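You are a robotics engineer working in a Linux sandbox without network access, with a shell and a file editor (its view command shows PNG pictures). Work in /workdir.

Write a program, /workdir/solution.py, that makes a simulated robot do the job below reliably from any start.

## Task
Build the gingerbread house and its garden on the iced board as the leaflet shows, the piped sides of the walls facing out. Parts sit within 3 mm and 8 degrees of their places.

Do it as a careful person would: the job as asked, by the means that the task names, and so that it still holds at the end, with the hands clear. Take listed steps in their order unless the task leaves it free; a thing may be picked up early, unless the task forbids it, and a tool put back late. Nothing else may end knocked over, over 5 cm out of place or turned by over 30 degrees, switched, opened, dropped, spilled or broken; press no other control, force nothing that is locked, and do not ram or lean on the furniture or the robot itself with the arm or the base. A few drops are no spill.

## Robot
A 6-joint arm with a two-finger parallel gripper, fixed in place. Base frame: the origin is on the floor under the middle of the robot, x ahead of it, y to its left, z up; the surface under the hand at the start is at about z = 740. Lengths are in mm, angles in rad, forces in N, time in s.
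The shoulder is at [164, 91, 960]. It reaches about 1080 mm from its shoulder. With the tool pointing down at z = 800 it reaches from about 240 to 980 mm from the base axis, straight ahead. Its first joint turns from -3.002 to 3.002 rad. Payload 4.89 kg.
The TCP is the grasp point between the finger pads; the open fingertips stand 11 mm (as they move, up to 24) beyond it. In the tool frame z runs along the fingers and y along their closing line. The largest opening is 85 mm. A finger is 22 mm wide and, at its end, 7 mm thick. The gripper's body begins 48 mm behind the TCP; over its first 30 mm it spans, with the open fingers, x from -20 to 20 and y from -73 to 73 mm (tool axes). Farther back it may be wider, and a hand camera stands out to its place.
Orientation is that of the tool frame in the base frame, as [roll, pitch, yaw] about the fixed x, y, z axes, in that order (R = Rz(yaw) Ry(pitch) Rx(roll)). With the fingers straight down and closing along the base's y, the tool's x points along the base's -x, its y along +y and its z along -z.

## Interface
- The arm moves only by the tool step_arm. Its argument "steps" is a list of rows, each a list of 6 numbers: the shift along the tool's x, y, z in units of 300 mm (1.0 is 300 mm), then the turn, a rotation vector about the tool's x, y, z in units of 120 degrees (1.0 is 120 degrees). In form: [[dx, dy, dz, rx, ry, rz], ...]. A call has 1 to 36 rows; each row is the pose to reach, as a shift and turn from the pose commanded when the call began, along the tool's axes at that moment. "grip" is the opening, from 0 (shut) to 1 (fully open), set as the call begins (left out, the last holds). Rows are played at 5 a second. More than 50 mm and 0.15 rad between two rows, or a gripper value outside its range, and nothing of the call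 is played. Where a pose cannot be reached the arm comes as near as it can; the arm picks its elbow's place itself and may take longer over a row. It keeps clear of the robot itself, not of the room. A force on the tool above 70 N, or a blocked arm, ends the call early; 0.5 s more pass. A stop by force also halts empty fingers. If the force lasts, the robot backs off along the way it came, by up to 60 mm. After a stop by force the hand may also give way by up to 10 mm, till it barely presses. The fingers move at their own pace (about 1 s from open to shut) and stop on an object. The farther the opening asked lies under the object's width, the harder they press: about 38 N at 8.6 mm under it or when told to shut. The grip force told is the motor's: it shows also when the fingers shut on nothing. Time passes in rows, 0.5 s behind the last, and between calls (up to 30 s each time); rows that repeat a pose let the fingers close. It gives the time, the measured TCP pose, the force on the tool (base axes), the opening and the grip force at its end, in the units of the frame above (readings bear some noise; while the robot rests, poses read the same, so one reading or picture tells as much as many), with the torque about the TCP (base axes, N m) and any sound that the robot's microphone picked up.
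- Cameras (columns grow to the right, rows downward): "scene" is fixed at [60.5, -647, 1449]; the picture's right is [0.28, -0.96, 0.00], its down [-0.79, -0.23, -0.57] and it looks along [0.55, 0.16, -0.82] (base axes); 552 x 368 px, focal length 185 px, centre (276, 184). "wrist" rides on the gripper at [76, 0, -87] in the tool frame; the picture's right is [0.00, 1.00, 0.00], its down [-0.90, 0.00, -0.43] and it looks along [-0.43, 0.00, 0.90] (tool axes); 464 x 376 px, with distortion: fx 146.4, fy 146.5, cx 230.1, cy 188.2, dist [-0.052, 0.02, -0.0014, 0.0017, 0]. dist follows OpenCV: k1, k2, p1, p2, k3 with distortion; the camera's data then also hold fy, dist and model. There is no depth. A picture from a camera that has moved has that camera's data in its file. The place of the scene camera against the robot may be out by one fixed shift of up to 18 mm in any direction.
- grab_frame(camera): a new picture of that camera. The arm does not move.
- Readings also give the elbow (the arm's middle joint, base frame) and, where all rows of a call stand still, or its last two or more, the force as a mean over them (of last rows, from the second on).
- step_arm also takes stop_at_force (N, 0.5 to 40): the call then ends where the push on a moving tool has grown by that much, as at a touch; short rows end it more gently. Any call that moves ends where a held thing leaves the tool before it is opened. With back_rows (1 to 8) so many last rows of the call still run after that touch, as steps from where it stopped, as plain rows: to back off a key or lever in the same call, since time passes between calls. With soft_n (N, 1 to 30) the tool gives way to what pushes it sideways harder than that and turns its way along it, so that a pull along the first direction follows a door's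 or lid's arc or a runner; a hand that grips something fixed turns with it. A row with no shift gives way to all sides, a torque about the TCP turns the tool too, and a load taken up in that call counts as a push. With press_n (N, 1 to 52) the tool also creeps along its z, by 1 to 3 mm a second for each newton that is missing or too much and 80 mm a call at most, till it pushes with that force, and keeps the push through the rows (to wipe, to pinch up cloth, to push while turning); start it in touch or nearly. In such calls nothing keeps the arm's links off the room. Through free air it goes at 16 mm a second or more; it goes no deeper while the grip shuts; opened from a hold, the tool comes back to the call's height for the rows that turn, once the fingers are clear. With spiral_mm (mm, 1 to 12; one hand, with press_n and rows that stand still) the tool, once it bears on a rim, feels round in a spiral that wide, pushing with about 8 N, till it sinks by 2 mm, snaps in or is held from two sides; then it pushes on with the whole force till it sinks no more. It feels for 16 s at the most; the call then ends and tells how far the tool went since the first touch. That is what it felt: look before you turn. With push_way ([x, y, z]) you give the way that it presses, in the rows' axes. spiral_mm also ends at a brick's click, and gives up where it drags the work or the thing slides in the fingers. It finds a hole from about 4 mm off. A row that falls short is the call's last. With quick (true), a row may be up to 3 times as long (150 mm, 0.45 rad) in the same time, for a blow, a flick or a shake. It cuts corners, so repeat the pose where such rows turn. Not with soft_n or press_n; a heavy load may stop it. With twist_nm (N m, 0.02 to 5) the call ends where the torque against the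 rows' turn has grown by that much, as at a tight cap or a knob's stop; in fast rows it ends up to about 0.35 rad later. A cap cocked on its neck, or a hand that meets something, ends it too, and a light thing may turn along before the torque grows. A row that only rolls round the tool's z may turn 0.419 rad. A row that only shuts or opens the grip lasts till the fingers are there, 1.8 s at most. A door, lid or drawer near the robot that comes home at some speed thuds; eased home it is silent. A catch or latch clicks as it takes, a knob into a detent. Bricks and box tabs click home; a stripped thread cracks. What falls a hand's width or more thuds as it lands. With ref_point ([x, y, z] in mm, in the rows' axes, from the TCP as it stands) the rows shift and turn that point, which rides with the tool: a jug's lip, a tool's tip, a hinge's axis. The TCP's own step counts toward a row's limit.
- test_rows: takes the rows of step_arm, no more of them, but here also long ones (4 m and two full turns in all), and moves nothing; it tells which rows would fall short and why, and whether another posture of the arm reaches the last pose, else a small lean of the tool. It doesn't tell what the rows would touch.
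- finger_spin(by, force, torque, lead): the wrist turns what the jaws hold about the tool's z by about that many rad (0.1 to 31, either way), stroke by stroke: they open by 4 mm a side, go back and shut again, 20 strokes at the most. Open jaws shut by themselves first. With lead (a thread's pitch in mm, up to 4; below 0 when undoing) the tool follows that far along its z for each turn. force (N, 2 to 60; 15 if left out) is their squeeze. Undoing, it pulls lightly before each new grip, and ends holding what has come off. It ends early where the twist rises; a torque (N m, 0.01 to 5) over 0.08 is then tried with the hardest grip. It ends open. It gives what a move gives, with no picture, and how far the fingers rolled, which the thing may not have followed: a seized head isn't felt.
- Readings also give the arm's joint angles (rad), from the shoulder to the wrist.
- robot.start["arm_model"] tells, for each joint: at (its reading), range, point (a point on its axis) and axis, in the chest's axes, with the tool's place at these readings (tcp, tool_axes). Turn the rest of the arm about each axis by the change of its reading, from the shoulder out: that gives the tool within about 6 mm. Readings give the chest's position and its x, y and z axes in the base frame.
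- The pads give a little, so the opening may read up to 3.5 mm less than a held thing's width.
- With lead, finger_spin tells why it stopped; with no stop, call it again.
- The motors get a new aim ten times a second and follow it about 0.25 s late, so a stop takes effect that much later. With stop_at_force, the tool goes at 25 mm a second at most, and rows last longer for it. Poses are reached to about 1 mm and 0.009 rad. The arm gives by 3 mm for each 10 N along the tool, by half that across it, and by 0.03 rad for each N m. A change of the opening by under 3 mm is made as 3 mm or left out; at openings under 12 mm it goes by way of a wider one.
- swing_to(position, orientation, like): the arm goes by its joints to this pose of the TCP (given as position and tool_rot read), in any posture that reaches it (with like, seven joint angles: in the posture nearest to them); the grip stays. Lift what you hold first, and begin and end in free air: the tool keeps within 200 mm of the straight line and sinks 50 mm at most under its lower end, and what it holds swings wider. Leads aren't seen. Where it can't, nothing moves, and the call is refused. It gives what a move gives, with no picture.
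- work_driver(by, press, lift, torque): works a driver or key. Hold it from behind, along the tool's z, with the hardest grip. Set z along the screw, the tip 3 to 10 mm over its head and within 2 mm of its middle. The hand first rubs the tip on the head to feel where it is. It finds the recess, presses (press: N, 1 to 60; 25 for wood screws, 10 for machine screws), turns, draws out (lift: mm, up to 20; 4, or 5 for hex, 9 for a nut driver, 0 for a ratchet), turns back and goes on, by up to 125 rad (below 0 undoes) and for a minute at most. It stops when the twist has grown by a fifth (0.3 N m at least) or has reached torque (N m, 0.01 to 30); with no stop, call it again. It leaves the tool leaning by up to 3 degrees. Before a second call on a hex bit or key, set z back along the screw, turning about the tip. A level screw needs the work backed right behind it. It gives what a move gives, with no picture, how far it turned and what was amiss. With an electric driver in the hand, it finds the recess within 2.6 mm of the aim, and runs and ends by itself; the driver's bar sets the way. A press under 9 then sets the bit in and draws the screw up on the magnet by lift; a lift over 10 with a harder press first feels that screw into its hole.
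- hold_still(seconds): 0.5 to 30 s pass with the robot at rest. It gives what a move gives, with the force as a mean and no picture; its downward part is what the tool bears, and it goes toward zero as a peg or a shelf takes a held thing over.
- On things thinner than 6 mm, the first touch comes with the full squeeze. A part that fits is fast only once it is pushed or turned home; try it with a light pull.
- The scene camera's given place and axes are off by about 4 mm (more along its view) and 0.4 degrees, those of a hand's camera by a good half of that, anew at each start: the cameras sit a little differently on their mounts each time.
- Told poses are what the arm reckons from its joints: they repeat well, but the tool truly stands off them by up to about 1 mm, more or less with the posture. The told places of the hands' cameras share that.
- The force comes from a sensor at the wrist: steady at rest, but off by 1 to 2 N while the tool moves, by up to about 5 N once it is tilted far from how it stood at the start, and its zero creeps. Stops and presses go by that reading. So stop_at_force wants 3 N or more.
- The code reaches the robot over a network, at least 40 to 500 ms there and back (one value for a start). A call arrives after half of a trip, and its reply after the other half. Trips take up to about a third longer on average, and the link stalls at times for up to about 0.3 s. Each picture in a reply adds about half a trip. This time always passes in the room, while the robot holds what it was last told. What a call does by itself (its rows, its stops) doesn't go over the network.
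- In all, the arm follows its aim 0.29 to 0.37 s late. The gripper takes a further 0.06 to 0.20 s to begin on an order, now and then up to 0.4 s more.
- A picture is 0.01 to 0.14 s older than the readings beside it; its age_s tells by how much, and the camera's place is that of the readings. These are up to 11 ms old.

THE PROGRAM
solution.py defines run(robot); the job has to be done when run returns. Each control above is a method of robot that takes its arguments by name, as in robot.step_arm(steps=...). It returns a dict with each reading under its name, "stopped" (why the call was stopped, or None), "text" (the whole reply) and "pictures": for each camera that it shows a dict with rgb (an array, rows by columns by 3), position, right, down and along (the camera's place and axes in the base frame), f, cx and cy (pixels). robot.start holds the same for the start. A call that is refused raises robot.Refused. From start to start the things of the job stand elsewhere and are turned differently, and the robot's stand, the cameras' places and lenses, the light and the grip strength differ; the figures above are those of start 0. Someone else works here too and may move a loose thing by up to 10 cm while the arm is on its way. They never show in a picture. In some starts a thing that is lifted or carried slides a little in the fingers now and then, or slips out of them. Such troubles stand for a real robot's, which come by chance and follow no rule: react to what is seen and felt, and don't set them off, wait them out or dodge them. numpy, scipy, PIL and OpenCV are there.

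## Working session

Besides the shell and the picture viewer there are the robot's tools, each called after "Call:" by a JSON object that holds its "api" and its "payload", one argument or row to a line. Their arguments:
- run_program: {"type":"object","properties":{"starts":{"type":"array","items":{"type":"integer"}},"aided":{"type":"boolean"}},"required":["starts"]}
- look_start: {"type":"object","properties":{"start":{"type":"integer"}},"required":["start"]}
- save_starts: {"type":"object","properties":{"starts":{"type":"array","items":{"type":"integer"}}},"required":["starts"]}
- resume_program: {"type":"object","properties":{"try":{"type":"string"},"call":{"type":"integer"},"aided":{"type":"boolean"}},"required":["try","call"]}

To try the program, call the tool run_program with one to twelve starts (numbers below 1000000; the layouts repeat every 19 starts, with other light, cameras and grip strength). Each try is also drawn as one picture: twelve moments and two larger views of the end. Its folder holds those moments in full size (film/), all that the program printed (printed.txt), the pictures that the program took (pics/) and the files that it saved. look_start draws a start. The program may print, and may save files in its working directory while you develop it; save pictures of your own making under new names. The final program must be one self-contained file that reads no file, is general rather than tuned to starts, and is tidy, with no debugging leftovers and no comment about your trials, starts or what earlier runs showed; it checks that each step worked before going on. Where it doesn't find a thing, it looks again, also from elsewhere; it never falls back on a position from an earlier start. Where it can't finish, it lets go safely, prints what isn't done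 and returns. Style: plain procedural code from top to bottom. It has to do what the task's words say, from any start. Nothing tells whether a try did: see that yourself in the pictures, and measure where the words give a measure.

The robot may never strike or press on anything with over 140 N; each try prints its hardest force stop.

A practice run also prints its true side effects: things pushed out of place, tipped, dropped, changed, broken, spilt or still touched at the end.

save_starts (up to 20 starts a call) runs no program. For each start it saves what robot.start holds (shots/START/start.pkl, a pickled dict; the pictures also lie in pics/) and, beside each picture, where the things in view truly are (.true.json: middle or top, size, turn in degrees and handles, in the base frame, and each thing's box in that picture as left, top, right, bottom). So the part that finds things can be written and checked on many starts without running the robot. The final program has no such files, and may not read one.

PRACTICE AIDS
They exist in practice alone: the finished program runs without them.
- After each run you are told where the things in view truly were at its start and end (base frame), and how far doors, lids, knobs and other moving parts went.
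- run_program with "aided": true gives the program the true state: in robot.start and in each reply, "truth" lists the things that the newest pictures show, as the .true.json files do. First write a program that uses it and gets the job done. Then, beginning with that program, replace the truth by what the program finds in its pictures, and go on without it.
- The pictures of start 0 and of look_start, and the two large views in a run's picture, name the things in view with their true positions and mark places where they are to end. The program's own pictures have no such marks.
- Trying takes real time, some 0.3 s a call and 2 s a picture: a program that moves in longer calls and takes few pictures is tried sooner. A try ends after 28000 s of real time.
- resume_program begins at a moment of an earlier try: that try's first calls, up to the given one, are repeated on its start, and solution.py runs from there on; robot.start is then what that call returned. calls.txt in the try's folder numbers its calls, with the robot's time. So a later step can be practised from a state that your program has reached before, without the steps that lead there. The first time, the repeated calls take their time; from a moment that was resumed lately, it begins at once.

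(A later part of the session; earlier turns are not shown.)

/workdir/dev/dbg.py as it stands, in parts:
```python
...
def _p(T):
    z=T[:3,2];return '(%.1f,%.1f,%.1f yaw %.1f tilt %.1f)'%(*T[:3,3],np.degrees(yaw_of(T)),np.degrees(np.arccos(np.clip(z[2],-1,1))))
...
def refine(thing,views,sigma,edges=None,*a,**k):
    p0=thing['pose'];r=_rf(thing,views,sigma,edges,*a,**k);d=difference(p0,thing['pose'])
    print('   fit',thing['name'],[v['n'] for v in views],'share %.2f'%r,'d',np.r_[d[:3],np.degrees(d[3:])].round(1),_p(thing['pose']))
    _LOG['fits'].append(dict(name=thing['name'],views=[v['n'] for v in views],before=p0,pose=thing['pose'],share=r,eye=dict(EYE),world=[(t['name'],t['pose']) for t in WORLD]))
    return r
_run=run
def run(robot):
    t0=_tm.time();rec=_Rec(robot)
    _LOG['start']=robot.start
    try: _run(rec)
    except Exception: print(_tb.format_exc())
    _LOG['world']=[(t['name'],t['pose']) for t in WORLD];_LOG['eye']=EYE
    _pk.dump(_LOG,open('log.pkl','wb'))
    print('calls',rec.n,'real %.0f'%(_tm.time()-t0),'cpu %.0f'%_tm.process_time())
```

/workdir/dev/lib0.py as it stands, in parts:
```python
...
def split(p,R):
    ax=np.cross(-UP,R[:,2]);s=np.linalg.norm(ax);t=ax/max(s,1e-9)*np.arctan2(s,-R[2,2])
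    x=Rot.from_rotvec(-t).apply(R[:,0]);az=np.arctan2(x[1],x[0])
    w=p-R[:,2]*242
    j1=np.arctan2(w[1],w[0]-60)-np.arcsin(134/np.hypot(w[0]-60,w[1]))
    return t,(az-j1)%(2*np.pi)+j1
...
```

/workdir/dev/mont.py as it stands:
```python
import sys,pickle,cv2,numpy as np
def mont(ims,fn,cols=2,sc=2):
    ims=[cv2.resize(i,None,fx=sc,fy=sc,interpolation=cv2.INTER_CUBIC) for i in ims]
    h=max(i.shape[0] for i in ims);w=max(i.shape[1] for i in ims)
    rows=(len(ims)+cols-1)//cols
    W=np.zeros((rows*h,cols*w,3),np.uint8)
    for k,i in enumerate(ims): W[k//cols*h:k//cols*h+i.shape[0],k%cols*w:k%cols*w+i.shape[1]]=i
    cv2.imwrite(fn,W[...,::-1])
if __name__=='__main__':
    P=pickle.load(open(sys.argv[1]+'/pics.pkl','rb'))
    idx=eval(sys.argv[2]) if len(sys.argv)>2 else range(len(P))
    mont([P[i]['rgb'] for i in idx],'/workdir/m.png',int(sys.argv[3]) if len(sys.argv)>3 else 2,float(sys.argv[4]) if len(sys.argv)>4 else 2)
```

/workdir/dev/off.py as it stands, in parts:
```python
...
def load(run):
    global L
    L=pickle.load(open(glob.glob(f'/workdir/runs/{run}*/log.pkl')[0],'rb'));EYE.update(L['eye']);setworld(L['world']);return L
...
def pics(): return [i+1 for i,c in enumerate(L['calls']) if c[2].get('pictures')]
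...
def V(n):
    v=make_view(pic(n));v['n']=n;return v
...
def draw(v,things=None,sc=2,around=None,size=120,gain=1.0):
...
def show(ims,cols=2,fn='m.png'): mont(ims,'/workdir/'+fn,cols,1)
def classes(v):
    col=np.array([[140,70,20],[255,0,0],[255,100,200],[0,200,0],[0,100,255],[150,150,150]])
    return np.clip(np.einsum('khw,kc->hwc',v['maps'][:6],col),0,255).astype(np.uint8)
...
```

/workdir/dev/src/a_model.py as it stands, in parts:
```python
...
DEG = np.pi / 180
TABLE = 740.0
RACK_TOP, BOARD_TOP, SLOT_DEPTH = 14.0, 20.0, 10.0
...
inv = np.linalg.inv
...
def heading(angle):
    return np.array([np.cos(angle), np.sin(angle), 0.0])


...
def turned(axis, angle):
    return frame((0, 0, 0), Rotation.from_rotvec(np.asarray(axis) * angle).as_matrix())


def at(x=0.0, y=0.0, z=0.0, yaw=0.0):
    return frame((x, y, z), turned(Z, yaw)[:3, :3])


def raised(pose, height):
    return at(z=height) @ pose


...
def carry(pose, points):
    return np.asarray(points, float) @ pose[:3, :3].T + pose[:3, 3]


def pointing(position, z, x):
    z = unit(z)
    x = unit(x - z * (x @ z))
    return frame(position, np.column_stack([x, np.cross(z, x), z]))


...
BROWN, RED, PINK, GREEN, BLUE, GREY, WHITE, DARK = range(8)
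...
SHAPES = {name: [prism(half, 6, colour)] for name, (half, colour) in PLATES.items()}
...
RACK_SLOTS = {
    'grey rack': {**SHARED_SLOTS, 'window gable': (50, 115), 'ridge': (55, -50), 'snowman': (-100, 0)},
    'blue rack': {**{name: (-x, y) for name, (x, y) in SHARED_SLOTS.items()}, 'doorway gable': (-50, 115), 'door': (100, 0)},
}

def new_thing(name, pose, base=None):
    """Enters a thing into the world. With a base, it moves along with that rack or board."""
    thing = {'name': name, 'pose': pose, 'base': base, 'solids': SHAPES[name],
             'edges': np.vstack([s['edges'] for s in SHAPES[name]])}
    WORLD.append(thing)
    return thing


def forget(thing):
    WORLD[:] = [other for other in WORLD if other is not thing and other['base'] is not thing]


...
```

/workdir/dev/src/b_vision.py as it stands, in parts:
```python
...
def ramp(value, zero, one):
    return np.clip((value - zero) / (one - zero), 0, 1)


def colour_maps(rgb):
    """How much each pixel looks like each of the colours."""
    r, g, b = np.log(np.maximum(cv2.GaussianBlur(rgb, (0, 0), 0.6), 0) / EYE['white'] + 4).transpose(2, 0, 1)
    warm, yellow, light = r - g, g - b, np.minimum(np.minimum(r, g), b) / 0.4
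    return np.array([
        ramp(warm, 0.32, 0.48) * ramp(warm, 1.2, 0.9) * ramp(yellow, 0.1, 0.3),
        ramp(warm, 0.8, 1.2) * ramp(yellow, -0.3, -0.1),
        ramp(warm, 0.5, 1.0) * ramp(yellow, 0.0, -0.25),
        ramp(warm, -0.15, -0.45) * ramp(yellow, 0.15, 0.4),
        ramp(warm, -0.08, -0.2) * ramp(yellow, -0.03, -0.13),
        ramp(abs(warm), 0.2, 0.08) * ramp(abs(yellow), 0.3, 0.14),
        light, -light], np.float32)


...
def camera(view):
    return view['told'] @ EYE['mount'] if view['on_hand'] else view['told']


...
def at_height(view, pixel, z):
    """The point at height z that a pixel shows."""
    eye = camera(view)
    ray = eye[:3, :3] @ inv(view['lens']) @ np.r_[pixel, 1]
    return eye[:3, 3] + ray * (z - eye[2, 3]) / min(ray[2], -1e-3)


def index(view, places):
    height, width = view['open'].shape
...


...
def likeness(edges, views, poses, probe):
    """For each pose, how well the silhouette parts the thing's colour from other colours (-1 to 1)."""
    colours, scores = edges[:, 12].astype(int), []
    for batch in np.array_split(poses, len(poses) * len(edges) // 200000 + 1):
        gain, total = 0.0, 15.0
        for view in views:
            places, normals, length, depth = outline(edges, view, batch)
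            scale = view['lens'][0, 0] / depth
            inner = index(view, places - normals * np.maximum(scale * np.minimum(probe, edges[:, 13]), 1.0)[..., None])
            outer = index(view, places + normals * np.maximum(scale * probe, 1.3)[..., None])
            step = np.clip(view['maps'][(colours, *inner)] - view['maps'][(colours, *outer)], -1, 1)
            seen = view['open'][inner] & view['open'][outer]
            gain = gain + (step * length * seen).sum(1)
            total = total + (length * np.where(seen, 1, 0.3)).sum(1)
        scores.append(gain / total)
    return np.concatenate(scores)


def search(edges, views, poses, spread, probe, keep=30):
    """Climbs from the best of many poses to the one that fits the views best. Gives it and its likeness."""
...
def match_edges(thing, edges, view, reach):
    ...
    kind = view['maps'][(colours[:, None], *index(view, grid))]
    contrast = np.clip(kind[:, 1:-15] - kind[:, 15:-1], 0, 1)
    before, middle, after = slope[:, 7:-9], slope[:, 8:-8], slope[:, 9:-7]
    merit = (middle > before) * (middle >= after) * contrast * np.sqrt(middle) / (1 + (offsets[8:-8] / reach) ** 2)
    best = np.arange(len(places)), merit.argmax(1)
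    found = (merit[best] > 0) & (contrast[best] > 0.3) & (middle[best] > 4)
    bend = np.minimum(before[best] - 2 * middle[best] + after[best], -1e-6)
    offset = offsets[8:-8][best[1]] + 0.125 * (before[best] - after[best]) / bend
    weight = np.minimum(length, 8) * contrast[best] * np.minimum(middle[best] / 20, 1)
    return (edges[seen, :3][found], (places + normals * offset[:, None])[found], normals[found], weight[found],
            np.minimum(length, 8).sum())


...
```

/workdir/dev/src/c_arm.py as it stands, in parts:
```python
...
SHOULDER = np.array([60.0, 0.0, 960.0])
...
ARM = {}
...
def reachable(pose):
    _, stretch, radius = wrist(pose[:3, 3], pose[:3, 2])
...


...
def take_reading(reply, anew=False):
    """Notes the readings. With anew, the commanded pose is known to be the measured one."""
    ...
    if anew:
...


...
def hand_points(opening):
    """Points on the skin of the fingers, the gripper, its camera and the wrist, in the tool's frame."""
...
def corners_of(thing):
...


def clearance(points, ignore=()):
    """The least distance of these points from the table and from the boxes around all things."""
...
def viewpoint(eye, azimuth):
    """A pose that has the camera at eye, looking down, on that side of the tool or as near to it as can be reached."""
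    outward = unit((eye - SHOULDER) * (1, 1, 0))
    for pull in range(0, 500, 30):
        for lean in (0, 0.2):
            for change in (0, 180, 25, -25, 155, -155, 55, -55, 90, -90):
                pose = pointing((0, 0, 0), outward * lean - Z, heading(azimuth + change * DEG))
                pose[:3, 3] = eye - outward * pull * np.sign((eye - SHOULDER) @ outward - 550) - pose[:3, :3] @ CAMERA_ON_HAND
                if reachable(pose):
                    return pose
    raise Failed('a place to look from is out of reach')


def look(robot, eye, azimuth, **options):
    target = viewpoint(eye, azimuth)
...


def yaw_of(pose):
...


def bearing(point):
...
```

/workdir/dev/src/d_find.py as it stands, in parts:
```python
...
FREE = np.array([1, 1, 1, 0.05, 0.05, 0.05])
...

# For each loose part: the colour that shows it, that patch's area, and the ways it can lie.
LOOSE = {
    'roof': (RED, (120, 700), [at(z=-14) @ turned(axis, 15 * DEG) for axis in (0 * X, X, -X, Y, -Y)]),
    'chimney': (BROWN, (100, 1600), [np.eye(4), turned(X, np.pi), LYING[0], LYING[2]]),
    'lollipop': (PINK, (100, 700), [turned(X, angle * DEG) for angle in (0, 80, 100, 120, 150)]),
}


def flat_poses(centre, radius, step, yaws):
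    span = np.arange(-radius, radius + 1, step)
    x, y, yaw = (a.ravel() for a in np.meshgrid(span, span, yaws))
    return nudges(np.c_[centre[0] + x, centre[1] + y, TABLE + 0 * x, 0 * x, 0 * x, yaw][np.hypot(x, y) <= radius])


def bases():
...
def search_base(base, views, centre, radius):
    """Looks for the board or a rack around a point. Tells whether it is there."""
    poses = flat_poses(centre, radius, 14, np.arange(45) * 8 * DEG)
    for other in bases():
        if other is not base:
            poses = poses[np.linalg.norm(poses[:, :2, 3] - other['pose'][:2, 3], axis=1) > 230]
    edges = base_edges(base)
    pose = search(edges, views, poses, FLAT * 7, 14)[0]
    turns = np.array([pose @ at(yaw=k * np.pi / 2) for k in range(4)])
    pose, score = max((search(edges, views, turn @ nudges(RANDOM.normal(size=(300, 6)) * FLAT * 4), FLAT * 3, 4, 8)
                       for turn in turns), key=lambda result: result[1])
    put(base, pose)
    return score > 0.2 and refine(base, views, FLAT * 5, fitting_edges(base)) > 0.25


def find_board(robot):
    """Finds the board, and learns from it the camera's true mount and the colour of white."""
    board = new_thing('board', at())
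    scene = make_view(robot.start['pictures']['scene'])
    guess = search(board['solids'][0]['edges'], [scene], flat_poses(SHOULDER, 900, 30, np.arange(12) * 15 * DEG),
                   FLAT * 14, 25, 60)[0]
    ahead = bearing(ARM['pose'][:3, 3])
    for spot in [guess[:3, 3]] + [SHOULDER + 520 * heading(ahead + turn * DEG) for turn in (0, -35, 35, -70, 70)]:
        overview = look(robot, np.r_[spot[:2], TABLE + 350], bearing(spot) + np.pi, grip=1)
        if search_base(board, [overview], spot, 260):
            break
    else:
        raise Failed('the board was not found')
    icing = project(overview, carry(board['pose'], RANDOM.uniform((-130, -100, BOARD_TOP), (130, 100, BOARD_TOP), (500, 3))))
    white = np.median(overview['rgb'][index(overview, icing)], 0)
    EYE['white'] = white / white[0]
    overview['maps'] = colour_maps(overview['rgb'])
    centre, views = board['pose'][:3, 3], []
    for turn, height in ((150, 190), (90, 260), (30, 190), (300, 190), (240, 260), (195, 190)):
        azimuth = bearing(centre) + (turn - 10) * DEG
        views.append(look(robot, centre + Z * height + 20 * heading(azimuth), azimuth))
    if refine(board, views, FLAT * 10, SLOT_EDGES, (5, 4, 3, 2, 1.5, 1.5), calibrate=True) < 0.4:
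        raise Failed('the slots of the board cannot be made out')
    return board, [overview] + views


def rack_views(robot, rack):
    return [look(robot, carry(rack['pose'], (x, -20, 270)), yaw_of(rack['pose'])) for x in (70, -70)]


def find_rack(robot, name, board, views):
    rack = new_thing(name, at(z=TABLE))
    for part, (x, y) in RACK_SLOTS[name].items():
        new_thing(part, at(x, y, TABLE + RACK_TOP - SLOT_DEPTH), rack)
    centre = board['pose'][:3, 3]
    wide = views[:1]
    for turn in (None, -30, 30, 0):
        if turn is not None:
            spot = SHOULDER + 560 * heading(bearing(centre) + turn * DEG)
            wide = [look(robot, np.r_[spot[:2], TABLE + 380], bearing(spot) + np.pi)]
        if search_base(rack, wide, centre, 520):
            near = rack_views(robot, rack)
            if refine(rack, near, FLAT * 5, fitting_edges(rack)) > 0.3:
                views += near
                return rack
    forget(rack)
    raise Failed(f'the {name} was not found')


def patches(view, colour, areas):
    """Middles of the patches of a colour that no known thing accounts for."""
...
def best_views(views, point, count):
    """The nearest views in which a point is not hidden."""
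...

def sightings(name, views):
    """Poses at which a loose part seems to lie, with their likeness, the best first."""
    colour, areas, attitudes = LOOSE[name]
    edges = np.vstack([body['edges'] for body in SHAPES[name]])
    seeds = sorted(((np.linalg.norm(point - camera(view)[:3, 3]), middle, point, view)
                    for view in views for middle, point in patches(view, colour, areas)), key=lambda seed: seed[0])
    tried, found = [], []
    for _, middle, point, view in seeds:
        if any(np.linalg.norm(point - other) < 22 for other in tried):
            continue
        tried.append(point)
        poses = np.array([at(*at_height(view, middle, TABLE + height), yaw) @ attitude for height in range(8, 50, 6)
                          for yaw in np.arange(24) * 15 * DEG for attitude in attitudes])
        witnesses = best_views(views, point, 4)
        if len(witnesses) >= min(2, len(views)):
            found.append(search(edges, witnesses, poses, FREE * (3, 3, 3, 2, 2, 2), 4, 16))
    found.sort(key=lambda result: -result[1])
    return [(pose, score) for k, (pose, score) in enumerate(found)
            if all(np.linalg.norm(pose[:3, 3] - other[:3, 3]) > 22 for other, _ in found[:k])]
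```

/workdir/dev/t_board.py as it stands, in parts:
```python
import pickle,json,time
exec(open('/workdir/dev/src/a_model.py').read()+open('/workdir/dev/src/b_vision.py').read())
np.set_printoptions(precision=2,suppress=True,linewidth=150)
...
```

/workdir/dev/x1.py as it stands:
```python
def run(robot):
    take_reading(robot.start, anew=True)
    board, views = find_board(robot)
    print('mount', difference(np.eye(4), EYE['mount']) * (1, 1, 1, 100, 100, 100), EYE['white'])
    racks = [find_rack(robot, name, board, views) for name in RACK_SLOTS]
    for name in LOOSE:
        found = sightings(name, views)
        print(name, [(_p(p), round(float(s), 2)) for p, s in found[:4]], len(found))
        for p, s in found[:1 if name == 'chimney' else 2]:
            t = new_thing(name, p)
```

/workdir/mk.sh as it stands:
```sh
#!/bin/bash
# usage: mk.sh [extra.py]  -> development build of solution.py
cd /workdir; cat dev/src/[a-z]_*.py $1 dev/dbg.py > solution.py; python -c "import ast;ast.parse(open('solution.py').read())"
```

```bash
cd /workdir; python - <<'E'
def sub(f,*pairs):
    s=open(f).read()
    for a,b in zip(pairs[::2],pairs[1::2]):
        assert s.count(a)==1,(a,s.count(a)); s=s.replace(a,b)
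    open(f,'w').write(s)
open('dev/ed.py','w').write('''def sub(f,*pairs):
    f='/workdir/dev/src/'+f;s=open(f).read()
    for a,b in zip(pairs[::2],pairs[1::2]):
        assert s.count(a)==1,(a,s.count(a)); s=s.replace(a,b)
    open(f,'w').write(s)
''')
sub('dev/src/b_vision.py',"ramp(warm, 0.32, 0.48)","ramp(warm, 0.28, 0.38)","np.maximum(scale * probe, 1.3)","np.maximum(scale * probe, 2.0)",
"ramp(warm, -0.15, -0.45) * ramp(yellow, 0.15, 0.4)","ramp(warm, -0.1, -0.3) * ramp(yellow, 0.12, 0.3)",
"ramp(warm, -0.08, -0.2) * ramp(yellow, -0.03, -0.13)","ramp(warm, -0.05, -0.17) * ramp(yellow, 0.0, -0.1)",
"""    weight = np.minimum(length, 8) * contrast[best] * np.minimum(middle[best] / 20, 1)
""","""    weight = np.minimum(length, 8) * ramp(contrast[best], 0, 0.7) * ramp(middle[best], 0, 10)
""")
sub('dev/src/d_find.py',"return score > 0.2 and","return score > 0.12 and",
"overview = look(robot, np.r_[spot[:2], TABLE + 350], bearing(spot) + np.pi, grip=1)","overview = look_over(robot, spot)",
"""            spot = SHOULDER + 560 * heading(bearing(centre) + turn * DEG)
            wide = [look(robot, np.r_[spot[:2], TABLE + 380], bearing(spot) + np.pi)]""",
"""            wide = [look_over(robot, SHOULDER + 640 * heading(bearing(centre) + turn * DEG))]""",
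"SHOULDER + 520 * heading","SHOULDER + 620 * heading",
"def find_board(robot):",'''def look_over(robot, spot):
    """A wide view of the table around a spot, from high up on the robot's side."""
    return look(robot, np.r_[spot[:2], TABLE + 400] - 90 * heading(bearing(spot)), bearing(spot) + np.pi)


def find_board(robot):''',
"carry(rack['pose'], (x, -20, 270)), yaw_of(rack['pose'])) for x in (70, -70)]","carry(rack['pose'], (x, y, 260)), yaw_of(rack['pose'])) for x, y in ((110, -70), (-30, -20))]")
E
./mk.sh dev/x1.py
```

```text
(no output)
```

Call:
{"api": "run_program", "payload": {
  "starts": [3,6,7,8]
}}

```text
start 3: the program ran to its end; ended at 51 s after 23 calls; force stops 0; side effects: none; picture: runs/014_start3/film.png
truly, at the start (base frame, mm): iced board middle [426.0, -474.0, 750.0], turned -46.0 degrees; biscuit door middle [555.0, -298.0, 769.0], turned -135.0 degrees; ridge biscuit middle [91.0, -643.0, 762.0], turned -138.0 degrees; biscuit chimney middle [508.0, -213.0, 771.0], turned 49.0 degrees; iced snowman middle [239.0, -577.0, 775.0], turned -138.0 degrees; biscuit wall middle [703.0, -226.0, 777.0], turned -135.0 degrees; doorway gable middle [742.0, -272.0, 789.0], turned -135.0 degrees; roof biscuit middle [586.0, -145.0, 764.0], turned 99.0 degrees; forked tree half middle [647.0, -368.0, 779.0], turned -135.0 degrees; pointed tree half middle [604.0, -326.0, 784.0], turned -135.0 degrees; gingerbread man middle [600.0, -252.0, 778.0], turned -135.0 degrees; biscuit fence middle [671.0, -181.0, 763.0], turned -135.0 degrees; pink lollipop middle [432.0, -249.0, 762.0], turned -34.0 degrees; biscuit wall middle [161.0, -722.0, 777.0], turned -138.0 degrees; window gable middle [205.0, -763.0, 789.0], turned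 -138.0 degrees; roof biscuit middle [93.0, -540.0, 764.0], turned 135.0 degrees
truly, at the end (base frame, mm): iced board middle [426.0, -474.0, 750.0], turned -46.0 degrees; biscuit door middle [555.0, -298.0, 769.0], turned -135.0 degrees; ridge biscuit middle [91.0, -643.0, 762.0], turned -138.0 degrees; biscuit chimney middle [508.0, -213.0, 771.0], turned 49.0 degrees; iced snowman middle [239.0, -577.0, 775.0], turned -138.0 degrees; biscuit wall middle [703.0, -226.0, 777.0], turned -135.0 degrees; doorway gable middle [742.0, -272.0, 789.0], turned -135.0 degrees; roof biscuit middle [586.0, -145.0, 764.0], turned 99.0 degrees; forked tree half middle [647.0, -368.0, 779.0], turned -135.0 degrees; pointed tree half middle [604.0, -326.0, 784.0], turned -135.0 degrees; gingerbread man middle [600.0, -252.0, 778.0], turned -135.0 degrees; biscuit fence middle [671.0, -181.0, 763.0], turned -135.0 degrees; pink lollipop middle [432.0, -249.0, 762.0], turned -34.0 degrees; biscuit wall middle [161.0, -722.0, 777.0], turned -138.0 degrees; window gable middle [205.0, -763.0, 789.0], turned -138.0 degrees; roof biscuit middle [93.0, -540.0, 764.0], turned 135.0 degrees
   fit board [2] share 0.96 d [-0.4 -1.6  0.  -0.   0.   0.2] (423.6,-471.3,740.0 yaw -45.7 tilt 0.0)
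   fit board [4, 6, 8, 11, 13, 15] share 0.99 d [ 4.  -0.3  0.  -0.   0.   0.1] (426.2,-474.3,740.0 yaw -45.7 tilt 0.0)
mount [-0.36  1.39  2.92 -0.38  0.09  0.03] [1.   0.91 0.8 ]
   fit grey rack [2] share 0.58 d [-1.8  0.1 -0.   0.  -0.   0.2] (166.2,-644.9,740.0 yaw -137.9 tilt 0.0)
   fit grey rack [17, 19] share 0.77 d [-0.1 -1.   0.   0.  -0.  -0. ] (165.6,-644.0,740.0 yaw -137.9 tilt 0.0)
   fit blue rack [2] share 0.46 d [ 1.7 -1.4  0.  -0.  -0.  -0.1] (629.0,-221.6,740.0 yaw -134.5 tilt 0.0)
   fit blue rack [21, 23] share 0.76 d [ 5.7  1.5  0.   0.   0.  -0.2] (626.1,-226.7,740.0 yaw -134.6 tilt 0.0)
roof [('(94.4,-541.1,756.8 yaw -43.7 tilt 4.0)', 0.46), ('(584.8,-144.7,751.7 yaw 99.0 tilt 14.4)', 0.33)] 2
chimney [('(504.8,-212.4,770.8 yaw 51.5 tilt 9.3)', 0.37), ('(582.3,-100.1,750.3 yaw -2.2 tilt 92.8)', 0.29), ('(592.1,-121.3,753.5 yaw 89.1 tilt 93.8)', 0.27)] 3
lollipop [('(428.2,-256.5,748.2 yaw -23.0 tilt 150.7)', 0.61), ('(152.8,-504.4,784.8 yaw 86.5 tilt 69.1)', 0.32)] 2
calls 23 real 67 cpu 15

start 6: the program ran to its end; ended at 57 s after 23 calls; force stops 0; side effects: none; picture: runs/014_start6/film.png
truly, at the start (base frame, mm): iced board middle [469.0, -363.0, 750.0], turned -135.0 degrees; biscuit door middle [639.0, -161.0, 769.0], turned -126.0 degrees; ridge biscuit middle [120.0, -563.0, 762.0], turned -133.0 degrees; biscuit chimney middle [855.0, -179.0, 751.0], turned 152.0 degrees; iced snowman middle [262.0, -482.0, 775.0], turned -133.0 degrees; biscuit wall middle [775.0, -68.0, 777.0], turned -126.0 degrees; doorway gable middle [820.0, -107.0, 789.0], turned -126.0 degrees; roof biscuit middle [641.0, 45.0, 764.0], turned 1.0 degrees; forked tree half middle [741.0, -216.0, 779.0], turned -126.0 degrees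; pointed tree half middle [693.0, -181.0, 784.0], turned -126.0 degrees; gingerbread man middle [677.0, -108.0, 778.0], turned -126.0 degrees; biscuit fence middle [736.0, -27.0, 763.0], turned -126.0 degrees; pink lollipop middle [546.0, -21.0, 746.0], turned -46.0 degrees; biscuit wall middle [198.0, -634.0, 777.0], turned -133.0 degrees; window gable middle [245.0, -671.0, 789.0], turned -133.0 degrees; roof biscuit middle [78.0, -524.0, 764.0], turned -133.0 degrees
truly, at the end (base frame, mm): iced board middle [469.0, -363.0, 750.0], turned -135.0 degrees; biscuit door middle [639.0, -161.0, 769.0], turned -126.0 degrees; ridge biscuit middle [120.0, -563.0, 762.0], turned -133.0 degrees; biscuit chimney middle [855.0, -179.0, 751.0], turned 152.0 degrees; iced snowman middle [262.0, -482.0, 775.0], turned -133.0 degrees; biscuit wall middle [775.0, -68.0, 777.0], turned -126.0 degrees; doorway gable middle [820.0, -107.0, 789.0], turned -126.0 degrees; roof biscuit middle [641.0, 45.0, 764.0], turned 1.0 degrees; forked tree half middle [741.0, -216.0, 779.0], turned -126.0 degrees; pointed tree half middle [693.0, -181.0, 784.0], turned -126.0 degrees; gingerbread man middle [677.0, -108.0, 778.0], turned -126.0 degrees; biscuit fence middle [736.0, -27.0, 763.0], turned -126.0 degrees; pink lollipop middle [546.0, -21.0, 746.0], turned -46.0 degrees; biscuit wall middle [198.0, -634.0, 777.0], turned -133.0 degrees; window gable middle [245.0, -671.0, 789.0], turned -133.0 degrees; roof biscuit middle [78.0, -524.0, 764.0], turned -133.0 degrees
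   fit board [2] share 0.96 d [ 0.4  0.3 -0.  -0.  -0.  -0. ] (464.6,-364.7,740.0 yaw -135.0 tilt 0.0)
   fit board [4, 6, 8, 11, 13, 15] share 0.97 d [-4.2  1.6 -0.  -0.  -0.  -0.1] (468.8,-362.8,740.0 yaw -135.1 tilt 0.0)
mount [ 2.33  2.1  -0.4   0.06  0.26  0.36] [1.   0.92 0.85]
   fit grey rack [2] share 0.70 d [-1.1  0.5 -0.   0.   0.  -0.1] (194.0,-556.3,740.0 yaw -132.7 tilt 0.0)
   fit grey rack [17, 19] share 0.82 d [ 0.2  0.5  0.  -0.  -0.   0.1] (194.3,-556.8,740.0 yaw -132.6 tilt 0.0)
   fit blue rack [2] share 0.35 d [ 0.7  0.8  0.   0.  -0.  -0.1] (703.5,-75.0,740.0 yaw -126.4 tilt 0.0)
   fit blue rack [21, 23] share 0.70 d [ 7.6 -1.1  0.  -0.   0.   0.3] (698.1,-80.4,740.0 yaw -126.1 tilt 0.0)
roof [('(76.9,-524.4,753.1 yaw -133.7 tilt 4.3)', 0.47), ('(640.2,45.0,750.8 yaw 1.5 tilt 13.0)', 0.43)] 2
chimney [('(854.5,-180.3,750.0 yaw -20.4 tilt 62.6)', 0.43), ('(612.4,30.5,776.3 yaw -4.6 tilt 104.4)', 0.36), ('(660.1,70.8,745.2 yaw -88.0 tilt 6.3)', 0.2)] 3
lollipop [('(252.5,-325.2,748.2 yaw 131.9 tilt 99.3)', 0.59), ('(536.5,-31.3,753.1 yaw -44.5 tilt 76.5)', 0.59)] 2
calls 23 real 71 cpu 15

start 7: the program ran to its end; ended at 48 s after 23 calls; force stops 0; side effects: none; picture: runs/014_start7/film.png
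truly, at the start (base frame, mm): iced board middle [443.0, -522.0, 750.0], turned 138.0 degrees; biscuit door middle [510.0, -304.0, 769.0], turned -142.0 degrees; ridge biscuit middle [88.0, -727.0, 762.0], turned -131.0 degrees; biscuit chimney middle [619.0, -91.0, 771.0], turned -3.0 degrees; iced snowman middle [228.0, -644.0, 775.0], turned -131.0 degrees; biscuit wall middle [666.0, -251.0, 777.0], turned -142.0 degrees; doorway gable middle [699.0, -302.0, 789.0], turned -142.0 degrees; roof biscuit middle [520.0, -144.0, 764.0], turned -75.0 degrees; forked tree half middle [593.0, -385.0, 779.0], turned -142.0 degrees; pointed tree half middle [556.0, -338.0, 784.0], turned -142.0 degrees; gingerbread man middle [561.0, -264.0, 778.0], turned -142.0 degrees; biscuit fence middle [640.0, -202.0, 763.0], turned -142.0 degrees; pink lollipop middle [454.0, -208.0, 769.0], turned -142.0 degrees; biscuit wall middle [167.0, -797.0, 777.0], turned -131.0 degrees; window gable middle [215.0, -833.0, 789.0], turned -131.0 degrees; roof biscuit middle [-5.0, -666.0, 761.0], turned -129.0 degrees
truly, at the end (base frame, mm): iced board middle [443.0, -522.0, 750.0], turned 138.0 degrees; biscuit door middle [510.0, -304.0, 769.0], turned -142.0 degrees; ridge biscuit middle [88.0, -727.0, 762.0], turned -131.0 degrees; biscuit chimney middle [619.0, -91.0, 771.0], turned -3.0 degrees; iced snowman middle [228.0, -644.0, 775.0], turned -131.0 degrees; biscuit wall middle [666.0, -251.0, 777.0], turned -142.0 degrees; doorway gable middle [699.0, -302.0, 789.0], turned -142.0 degrees; roof biscuit middle [520.0, -144.0, 764.0], turned -75.0 degrees; forked tree half middle [593.0, -385.0, 779.0], turned -142.0 degrees; pointed tree half middle [556.0, -338.0, 784.0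], turned -142.0 degrees; gingerbread man middle [561.0, -264.0, 778.0], turned -142.0 degrees; biscuit fence middle [640.0, -202.0, 763.0], turned -142.0 degrees; pink lollipop middle [454.0, -208.0, 769.0], turned -142.0 degrees; biscuit wall middle [167.0, -797.0, 777.0], turned -131.0 degrees; window gable middle [215.0, -833.0, 789.0], turned -131.0 degrees; roof biscuit middle [-5.0, -666.0, 761.0], turned -129.0 degrees
   fit board [2] share 0.95 d [ 0.3  1.3  0.  -0.  -0.   0.4] (439.3,-519.6,740.0 yaw 138.5 tilt 0.0)
   fit board [4, 6, 8, 11, 13, 15] share 0.97 d [-3.3 -1.1  0.  -0.  -0.   0.1] (442.5,-520.9,740.0 yaw 138.6 tilt 0.0)
mount [ 0.72 -0.08  3.73 -0.34  0.36  0.08] [1.   0.96 0.89]
   fit grey rack [2] share 0.56 d [-2.3 -0.1 -0.   0.  -0.   0. ] (162.7,-719.5,740.0 yaw -131.3 tilt 0.0)
   fit grey rack [17, 19] share 0.74 d [-0.3 -0.8  0.  -0.  -0.   0.1] (162.3,-718.8,740.0 yaw -131.3 tilt 0.0)
   fit blue rack [2] share 0.47 d [-0.8  2.2 -0.  -0.   0.   0.4] (592.5,-236.9,740.0 yaw -141.6 tilt 0.0)
   fit blue rack [21, 23] share 0.68 d [ 5.7  1.7  0.  -0.   0.  -0.2] (589.2,-241.8,740.0 yaw -141.7 tilt 0.0)
roof [('(-1.8,-669.7,751.7 yaw -129.1 tilt 27.3)', 0.57), ('(516.1,-141.0,746.0 yaw 105.2 tilt 1.7)', 0.41)] 2
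chimney [('(736.9,-666.8,783.3 yaw 140.0 tilt 89.2)', 0.41), ('(521.9,-189.1,768.5 yaw -77.9 tilt 88.6)', 0.37), ('(540.0,-146.4,750.9 yaw 99.4 tilt 8.2)', 0.21)] 3
lollipop [('(236.7,-572.2,754.1 yaw 90.4 tilt 76.6)', 0.48), ('(452.4,-206.2,787.4 yaw -2.8 tilt 76.6)', 0.36)] 2
calls 23 real 70 cpu 16

start 8: the program ran to its end; ended at 49 s after 23 calls; force stops 0; side effects: none; picture: runs/014_start8/film.png
truly, at the start (base frame, mm): iced board middle [439.0, -403.0, 750.0], turned -138.0 degrees; biscuit door middle [566.0, -186.0, 769.0], turned -142.0 degrees; ridge biscuit middle [80.0, -594.0, 762.0], turned -137.0 degrees; biscuit chimney middle [683.0, -308.0, 751.0], turned -64.0 degrees; iced snowman middle [227.0, -525.0, 775.0], turned -137.0 degrees; biscuit wall middle [722.0, -133.0, 777.0], turned -142.0 degrees; doorway gable middle [755.0, -183.0, 789.0], turned -142.0 degrees; roof biscuit middle [585.0, -38.0, 764.0], turned 176.0 degrees; forked tree half middle [649.0, -267.0, 779.0], turned -142.0 degrees; pointed tree half middle [612.0, -219.0, 784.0], turned -142.0 degrees; gingerbread man middle [617.0, -145.0, 778.0], turned -142.0 degrees; biscuit fence middle [695.0, -83.0, 763.0], turned -142.0 degrees; pink lollipop middle [510.0, -90.0, 769.0], turned -142.0 degrees; biscuit wall middle [151.0, -671.0, 777.0], turned -137.0 degrees; window gable middle [195.0, -711.0, 789.0], turned -137.0 degrees; roof biscuit middle [57.0, -516.0, 764.0], turned 55.0 degrees
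truly, at the end (base frame, mm): iced board middle [439.0, -403.0, 750.0], turned -138.0 degrees; biscuit door middle [566.0, -186.0, 769.0], turned -142.0 degrees; ridge biscuit middle [80.0, -594.0, 762.0], turned -137.0 degrees; biscuit chimney middle [683.0, -308.0, 751.0], turned -64.0 degrees; iced snowman middle [227.0, -525.0, 775.0], turned -137.0 degrees; biscuit wall middle [722.0, -133.0, 777.0], turned -142.0 degrees; doorway gable middle [755.0, -183.0, 789.0], turned -142.0 degrees; roof biscuit middle [585.0, -38.0, 764.0], turned 176.0 degrees; forked tree half middle [649.0, -267.0, 779.0], turned -142.0 degrees; pointed tree half middle [612.0, -219.0, 784.0], turned -142.0 degrees; gingerbread man middle [617.0, -145.0, 778.0], turned -142.0 degrees; biscuit fence middle [695.0, -83.0, 763.0], turned -142.0 degrees; pink lollipop middle [510.0, -90.0, 769.0], turned -142.0 degrees; biscuit wall middle [151.0, -671.0, 777.0], turned -137.0 degrees; window gable middle [195.0, -711.0, 789.0], turned -137.0 degrees; roof biscuit middle [57.0, -516.0, 764.0], turned 55.0 degrees
   fit board [2] share 0.93 d [ 0.9  1.9 -0.  -0.  -0.   0.2] (436.9,-402.3,740.0 yaw -137.7 tilt 0.0)
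   fit board [4, 6, 8, 11, 13, 15] share 0.97 d [-1.2  1.3 -0.  -0.  -0.   0. ] (438.6,-402.4,740.0 yaw -137.7 tilt 0.0)
mount [ 1.96 -0.37 -3.5  -0.79 -0.17 -0.05] [1.   0.9  0.77]
   fit grey rack [2] share 0.52 d [-2.3  0.5 -0.   0.  -0.  -0. ] (156.0,-593.2,740.0 yaw -137.0 tilt 0.0)
   fit grey rack [17, 19] share 0.75 d [ 0.3 -1.6  0.  -0.  -0.   0. ] (154.6,-592.3,740.0 yaw -137.0 tilt 0.0)
   fit blue rack [2] share 0.43 d [ 0.6 -1.2  0.  -0.  -0.  -0.1] (650.1,-117.0,740.0 yaw -141.4 tilt 0.0)
   fit blue rack [21, 23] share 0.69 d [ 8.   1.7  0.  -0.   0.  -0.2] (644.9,-123.3,740.0 yaw -141.7 tilt 0.0)
roof [('(54.9,-516.8,751.5 yaw -126.1 tilt 4.3)', 0.43), ('(586.0,-38.5,751.3 yaw -3.3 tilt 13.7)', 0.33)] 2
chimney [('(684.8,-308.4,752.5 yaw -70.9 tilt 75.6)', 0.33), ('(605.8,-39.7,775.8 yaw -6.8 tilt 98.6)', 0.32), ('(51.1,-565.7,757.3 yaw 130.0 tilt 100.7)', 0.26), ('(594.3,-16.8,749.0 yaw 89.4 tilt 6.1)', 0.18)] 4
lollipop [('(521.8,-52.2,765.7 yaw -89.4 tilt 86.8)', 0.46), ('(89.2,-464.4,754.1 yaw 148.8 tilt 100.0)', 0.41), ('(509.2,-89.0,782.1 yaw -87.6 tilt 84.3)', 0.39), ('(138.6,-454.4,783.4 yaw 139.0 tilt 111.7)', 0.31)] 4
calls 23 real 71 cpu 16
```

```bash
cd /workdir; python - <<'E'
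exec(open('dev/off.py').read())
ims=[]
for run,pts in (('014_start7',[(619,-91,771),(454,-208,775)]),('014_start8',[(521.8,-52.2,765.7),(89,-464,754),(683,-308,751)])):
    load(run);vs=[V(n) for n in pics()]
    for p in pts:
        w=best_views(vs,np.array(p,float),3)
        for v in (w+w+w)[:3]:
            ims.append(draw(v,sc=4,around=p,size=70))
            c=dict(v);c['rgb']=classes(v);ims.append(draw(c,[],sc=4,around=p,size=70))
show(ims,6)
E
```

```text
(no output)
```

View /workdir/m.png

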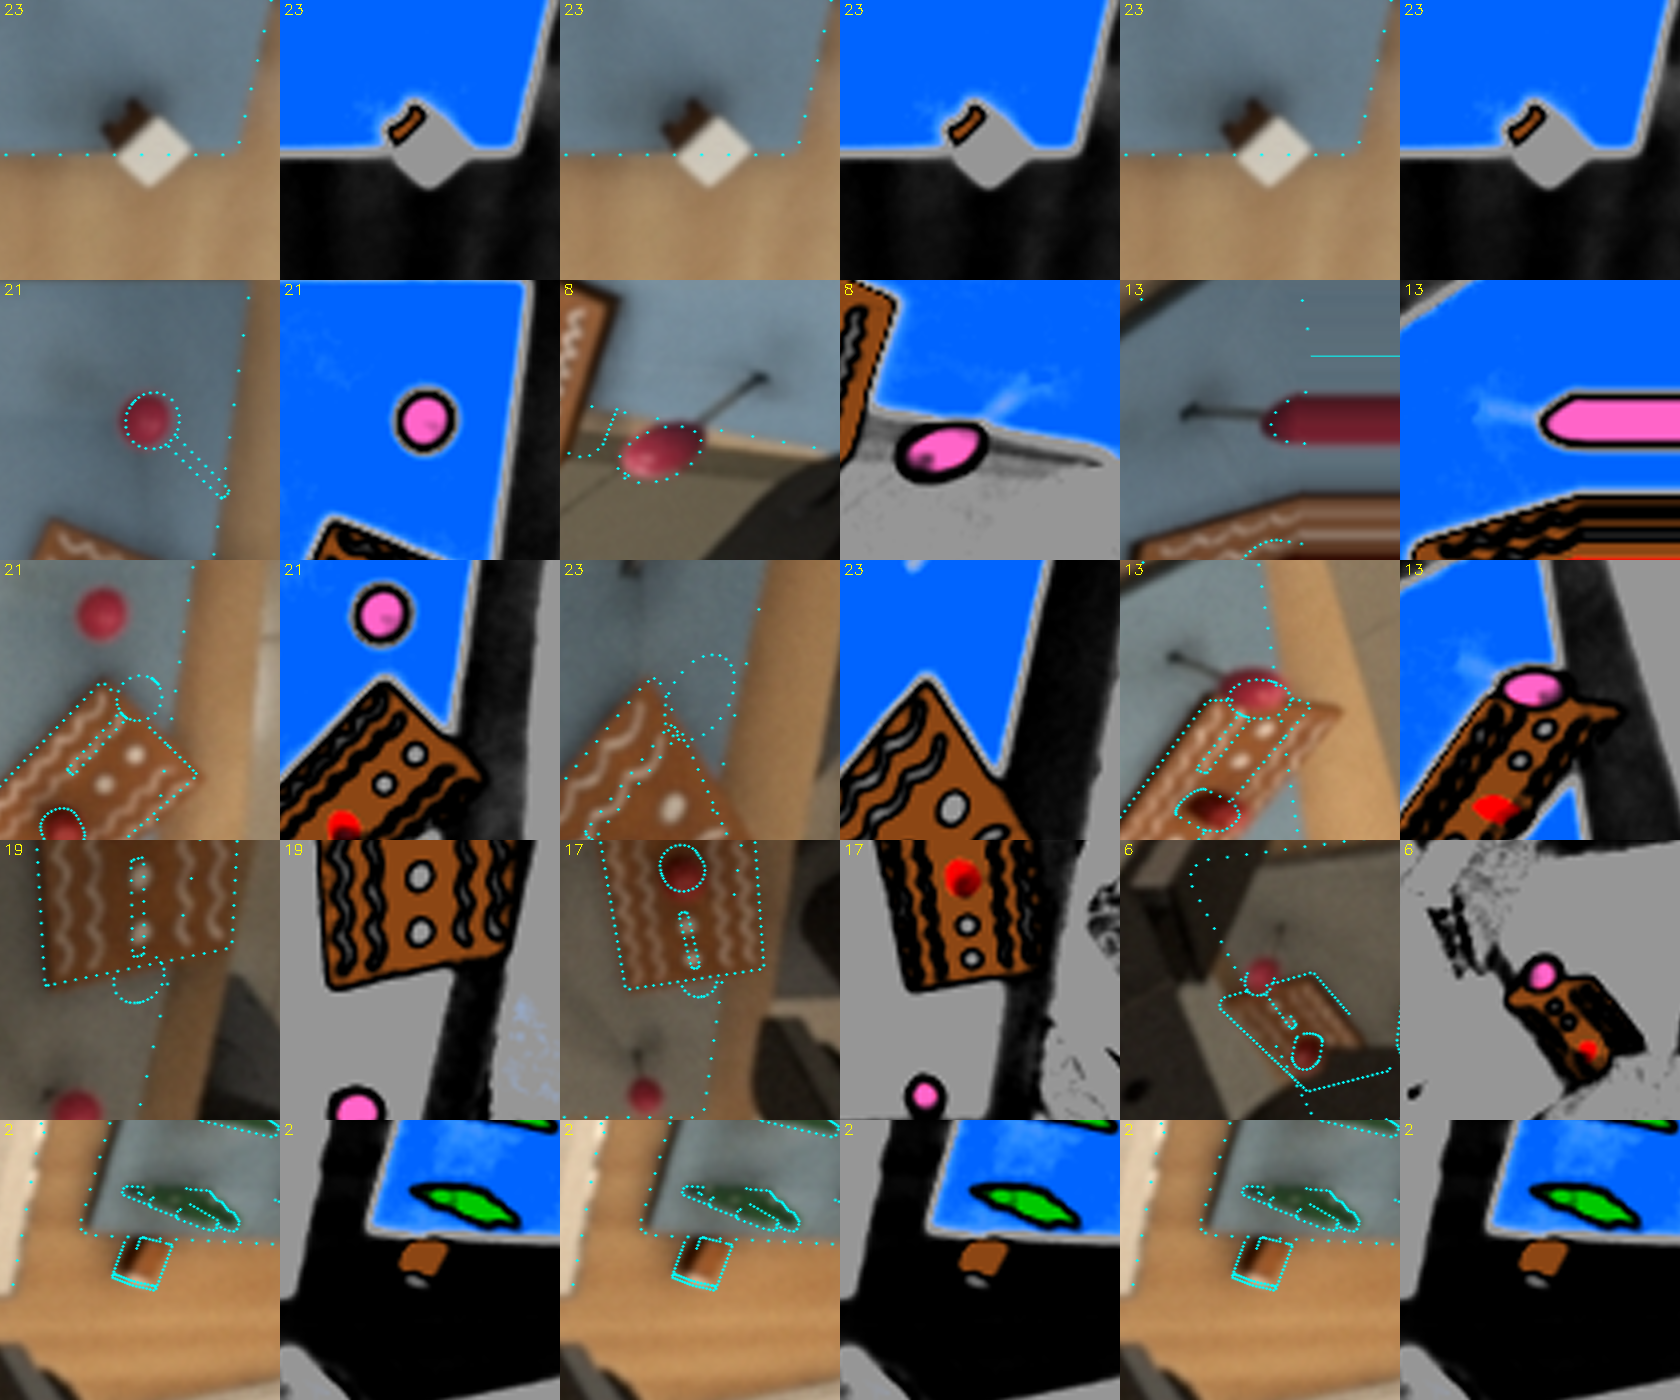

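```bash
cd /workdir; python - <<'E'
exec(open('dev/ed.py').read())
s=open('dev/src/d_find.py').read()
s=s[:s.index('def sightings')]+'''def support_height(point):
    """Height of the table, rack or board under a point."""
    for base in bases():
        top = base['solids'][0]['vertices'].max(0)
        if (abs(carry(inv(base['pose']), point)[:2]) < top[:2]).all():
            return TABLE + top[2]
    return TABLE


def sightings(name, views, least_views=1):
    """Poses at which a loose part seems to lie, the likeliest first."""
    colour, areas, attitudes = LOOSE[name]
    edges = np.vstack([body['edges'] for body in SHAPES[name][:1 if name == 'lollipop' else 2]])
    yaws = np.arange(1 if name == 'lollipop' else 24) * 15 * DEG
    seeds = sorted(((np.linalg.norm(point - camera(view)[:3, 3]), middle, point, view)
                    for view in views for middle, point in patches(view, colour, areas)), key=lambda seed: seed[0])
    tried, found = [], []
    for _, middle, point, view in seeds:
        witnesses = best_views(views, point, 4)
        if len(witnesses) < least_views or any(np.linalg.norm(point - other) < 18 for other in tried):
            continue
        tried.append(point)
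        poses = np.array([at(*at_height(view, middle, TABLE + height), yaw) @ attitude
                          for height in range(9, 55, 5) for yaw in yaws for attitude in attitudes])
        pose, score = search(edges, witnesses, poses, FREE * (3, 3, 3, 1, 1, 2), 4, 16)
        found.append((pose, score * len(witnesses) / (len(witnesses) + 0.3)))
    poses = [pose for pose, score in sorted(found, key=lambda result: -result[1]) if score > 0.12]
    return [pose for k, pose in enumerate(poses) if all(np.linalg.norm(pose[:3, 3] - other[:3, 3]) > 18 for other in poses[:k])]


def settle(thing):
    """Squares up a part that lies nearly flat on the table, a rack or the board."""
    pose = thing['pose'].copy()
    k = abs(pose[2, :3]).argmax()
    axis = pose[:3, k] * np.sign(pose[2, k])
    if axis[2] > np.cos(5 * DEG):
        pose[:3, :3] = turned(np.cross(axis, Z), 1)[:3, :3] @ pose[:3, :3]
        gap = carry(pose, corners_of(thing))[:, 2].min() - support_height(pose[:3, 3])
        if abs(gap) < 3:
            thing['pose'] = raised(pose, -gap)
            return True
    return False


def fit_lollipop(lollipop, views):
    """Fits the ball, then the stick: in a hole if there is one under it, else wherever it shows."""
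    ball, stick = (body['edges'] for body in lollipop['solids'])
    share = refine(lollipop, views, FREE * (4, 4, 4, 1e-4, 1e-4, 1e-4), ball)
    centre = lollipop['pose'][:3, 3]
    for base in bases():
        for hole in HOLES[base['name']]:
            foot = carry(base['pose'], hole)
            if np.linalg.norm(centre - foot - 41 * Z) < 7:
                lollipop['pose'] = pointing(centre, centre - foot, X)
                return share
    poses = np.array([at(*centre, yaw * DEG) @ turned(X, tilt * DEG) for yaw in range(0, 360, 5) for tilt in range(55, 175, 4)])
    poses = poses[[tip[2] > support_height(tip) - 1.5 for tip in centre - 41 * poses[:, :3, 2]]]
    lollipop['pose'] = search(stick, views, poses, FREE * (0.1, 0.1, 0.1, 1, 1, 0), 2, 12)[0]
    return min(share, refine(lollipop, views, FREE * (1, 1, 1, 1, 1, 1e-4)))


def fit_loose(thing, views):
    """Fits a loose part whose pose is roughly known. Gives the share of its outline that was found."""
    if thing['name'] == 'lollipop':
        return fit_lollipop(thing, views)
    results = []
    for start in [thing['pose'] @ at(yaw=k * np.pi / 2) for k in range(2 if thing['name'] == 'chimney' else 1)]:
        thing['pose'] = start
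        share = refine(thing, views, FREE * 4, reaches=(4, 3, 2, 1.5, 1.5))
        if settle(thing):
            level = abs(thing['pose'][2, :3])
            share = refine(thing, views, np.r_[2 - 1.999 * level, 1e-5 + 0.05 * level], reaches=(2, 1.5, 1))
        results.append((share, thing['pose']))
    share, thing['pose'] = max(results, key=lambda result: result[0])
    return share


def close_views(robot, point):
    rack = min(bases(), key=lambda base: np.linalg.norm(base['pose'][:3, 3] - point) + 1000 * (base['name'] == 'board'))
    along = rack['pose'][:3, 0]
    return [look(robot, np.r_[point[:2], TABLE + 175] + side * 45 * along - 20 * rack['pose'][:3, 1], yaw_of(rack['pose']) - np.pi / 2)
            for side in (1, -1)]


def examine(robot, name, point):
    """Takes a close look for a loose part near a point, and enters it into the world if it is there."""
    views = close_views(robot, point)
    for pose in sightings(name, views, 2)[:3]:
        thing = new_thing(name, pose)
        if np.linalg.norm(pose[:3, 3] - point) < 60 and fit_loose(thing, views) > 0.5:
            return thing
        forget(thing)
    return None


def find_loose(robot, name, count, views):
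    """Up to count loose parts of a kind: sighted in the views and confirmed from close by."""
    found = []
    for pose in sightings(name, views)[:count + 3]:
        if len(found) < count and all(np.linalg.norm(pose[:3, 3] - other['pose'][:3, 3]) > 18 for other in found):
            found += filter(None, [examine(robot, name, pose[:3, 3])])
    return found


'''
s=s[:s.index('LYING =')]+'''
# For each loose part: the colour that shows it, that patch's area, and the ways it can lie.
LOOSE = {
    'roof': (RED, (80, 900), [at(z=-14) @ turned(axis, 15 * DEG) for axis in (0 * X, X, -X, Y, -Y)]),
    'lollipop': (PINK, (80, 900), [np.eye(4)]),
    'chimney': (BROWN, (40, 1800), [np.eye(4), turned(X, np.pi), turned(X, np.pi / 2), turned(Y, np.pi / 2)]),
}
'''+s[s.index('\n\ndef flat_poses'):]
open('dev/src/d_find.py','w').write(s)
sub('a_model.py',"\n\ndef new_thing","""HOLES = {'grey rack': [(-85, -110, RACK_TOP - SLOT_DEPTH)], 'blue rack': [(85, -110, RACK_TOP - SLOT_DEPTH)],
         'board': [(x, -100, BOARD_TOP - SLOT_DEPTH) for x in (-26, 26)]}


def new_thing""")
sub('c_arm.py',"""                if reachable(pose):
                    return pose""","""                while reachable(pose):
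                    if clearance(carry(pose, hand_points(ARM['opening']))) > 12:
                        return pose
                    pose = raised(pose, 10)""")
sub('../dbg.py',"_run=run\n","""_run=run
import builtins as _b
_F=open('log.txt','w')
def print(*a,**k): _b.print(*a,**k,file=_F,flush=True)
""","    print('calls',rec.n,","    _b.print(open('log.txt').read()[-160:].split('\\n',1)[-1].strip())\n    _b.print('calls',rec.n,")
E
cat > dev/x1.py <<'E'
def run(robot):
    take_reading(robot.start, anew=True)
    board, views = find_board(robot)
    racks = [find_rack(robot, name, board, views) for name in RACK_SLOTS]
    n = []
    for name, count in (('roof', 2), ('lollipop', 2), ('chimney', 1)):
        found = find_loose(robot, name, count, views)
        print('FOUND', name, [_p(t['pose']) for t in found]); n.append(len(found))
    print(' ' * 160); print(n)
E
./mk.sh dev/x1.py
```

```text
(no output)
```

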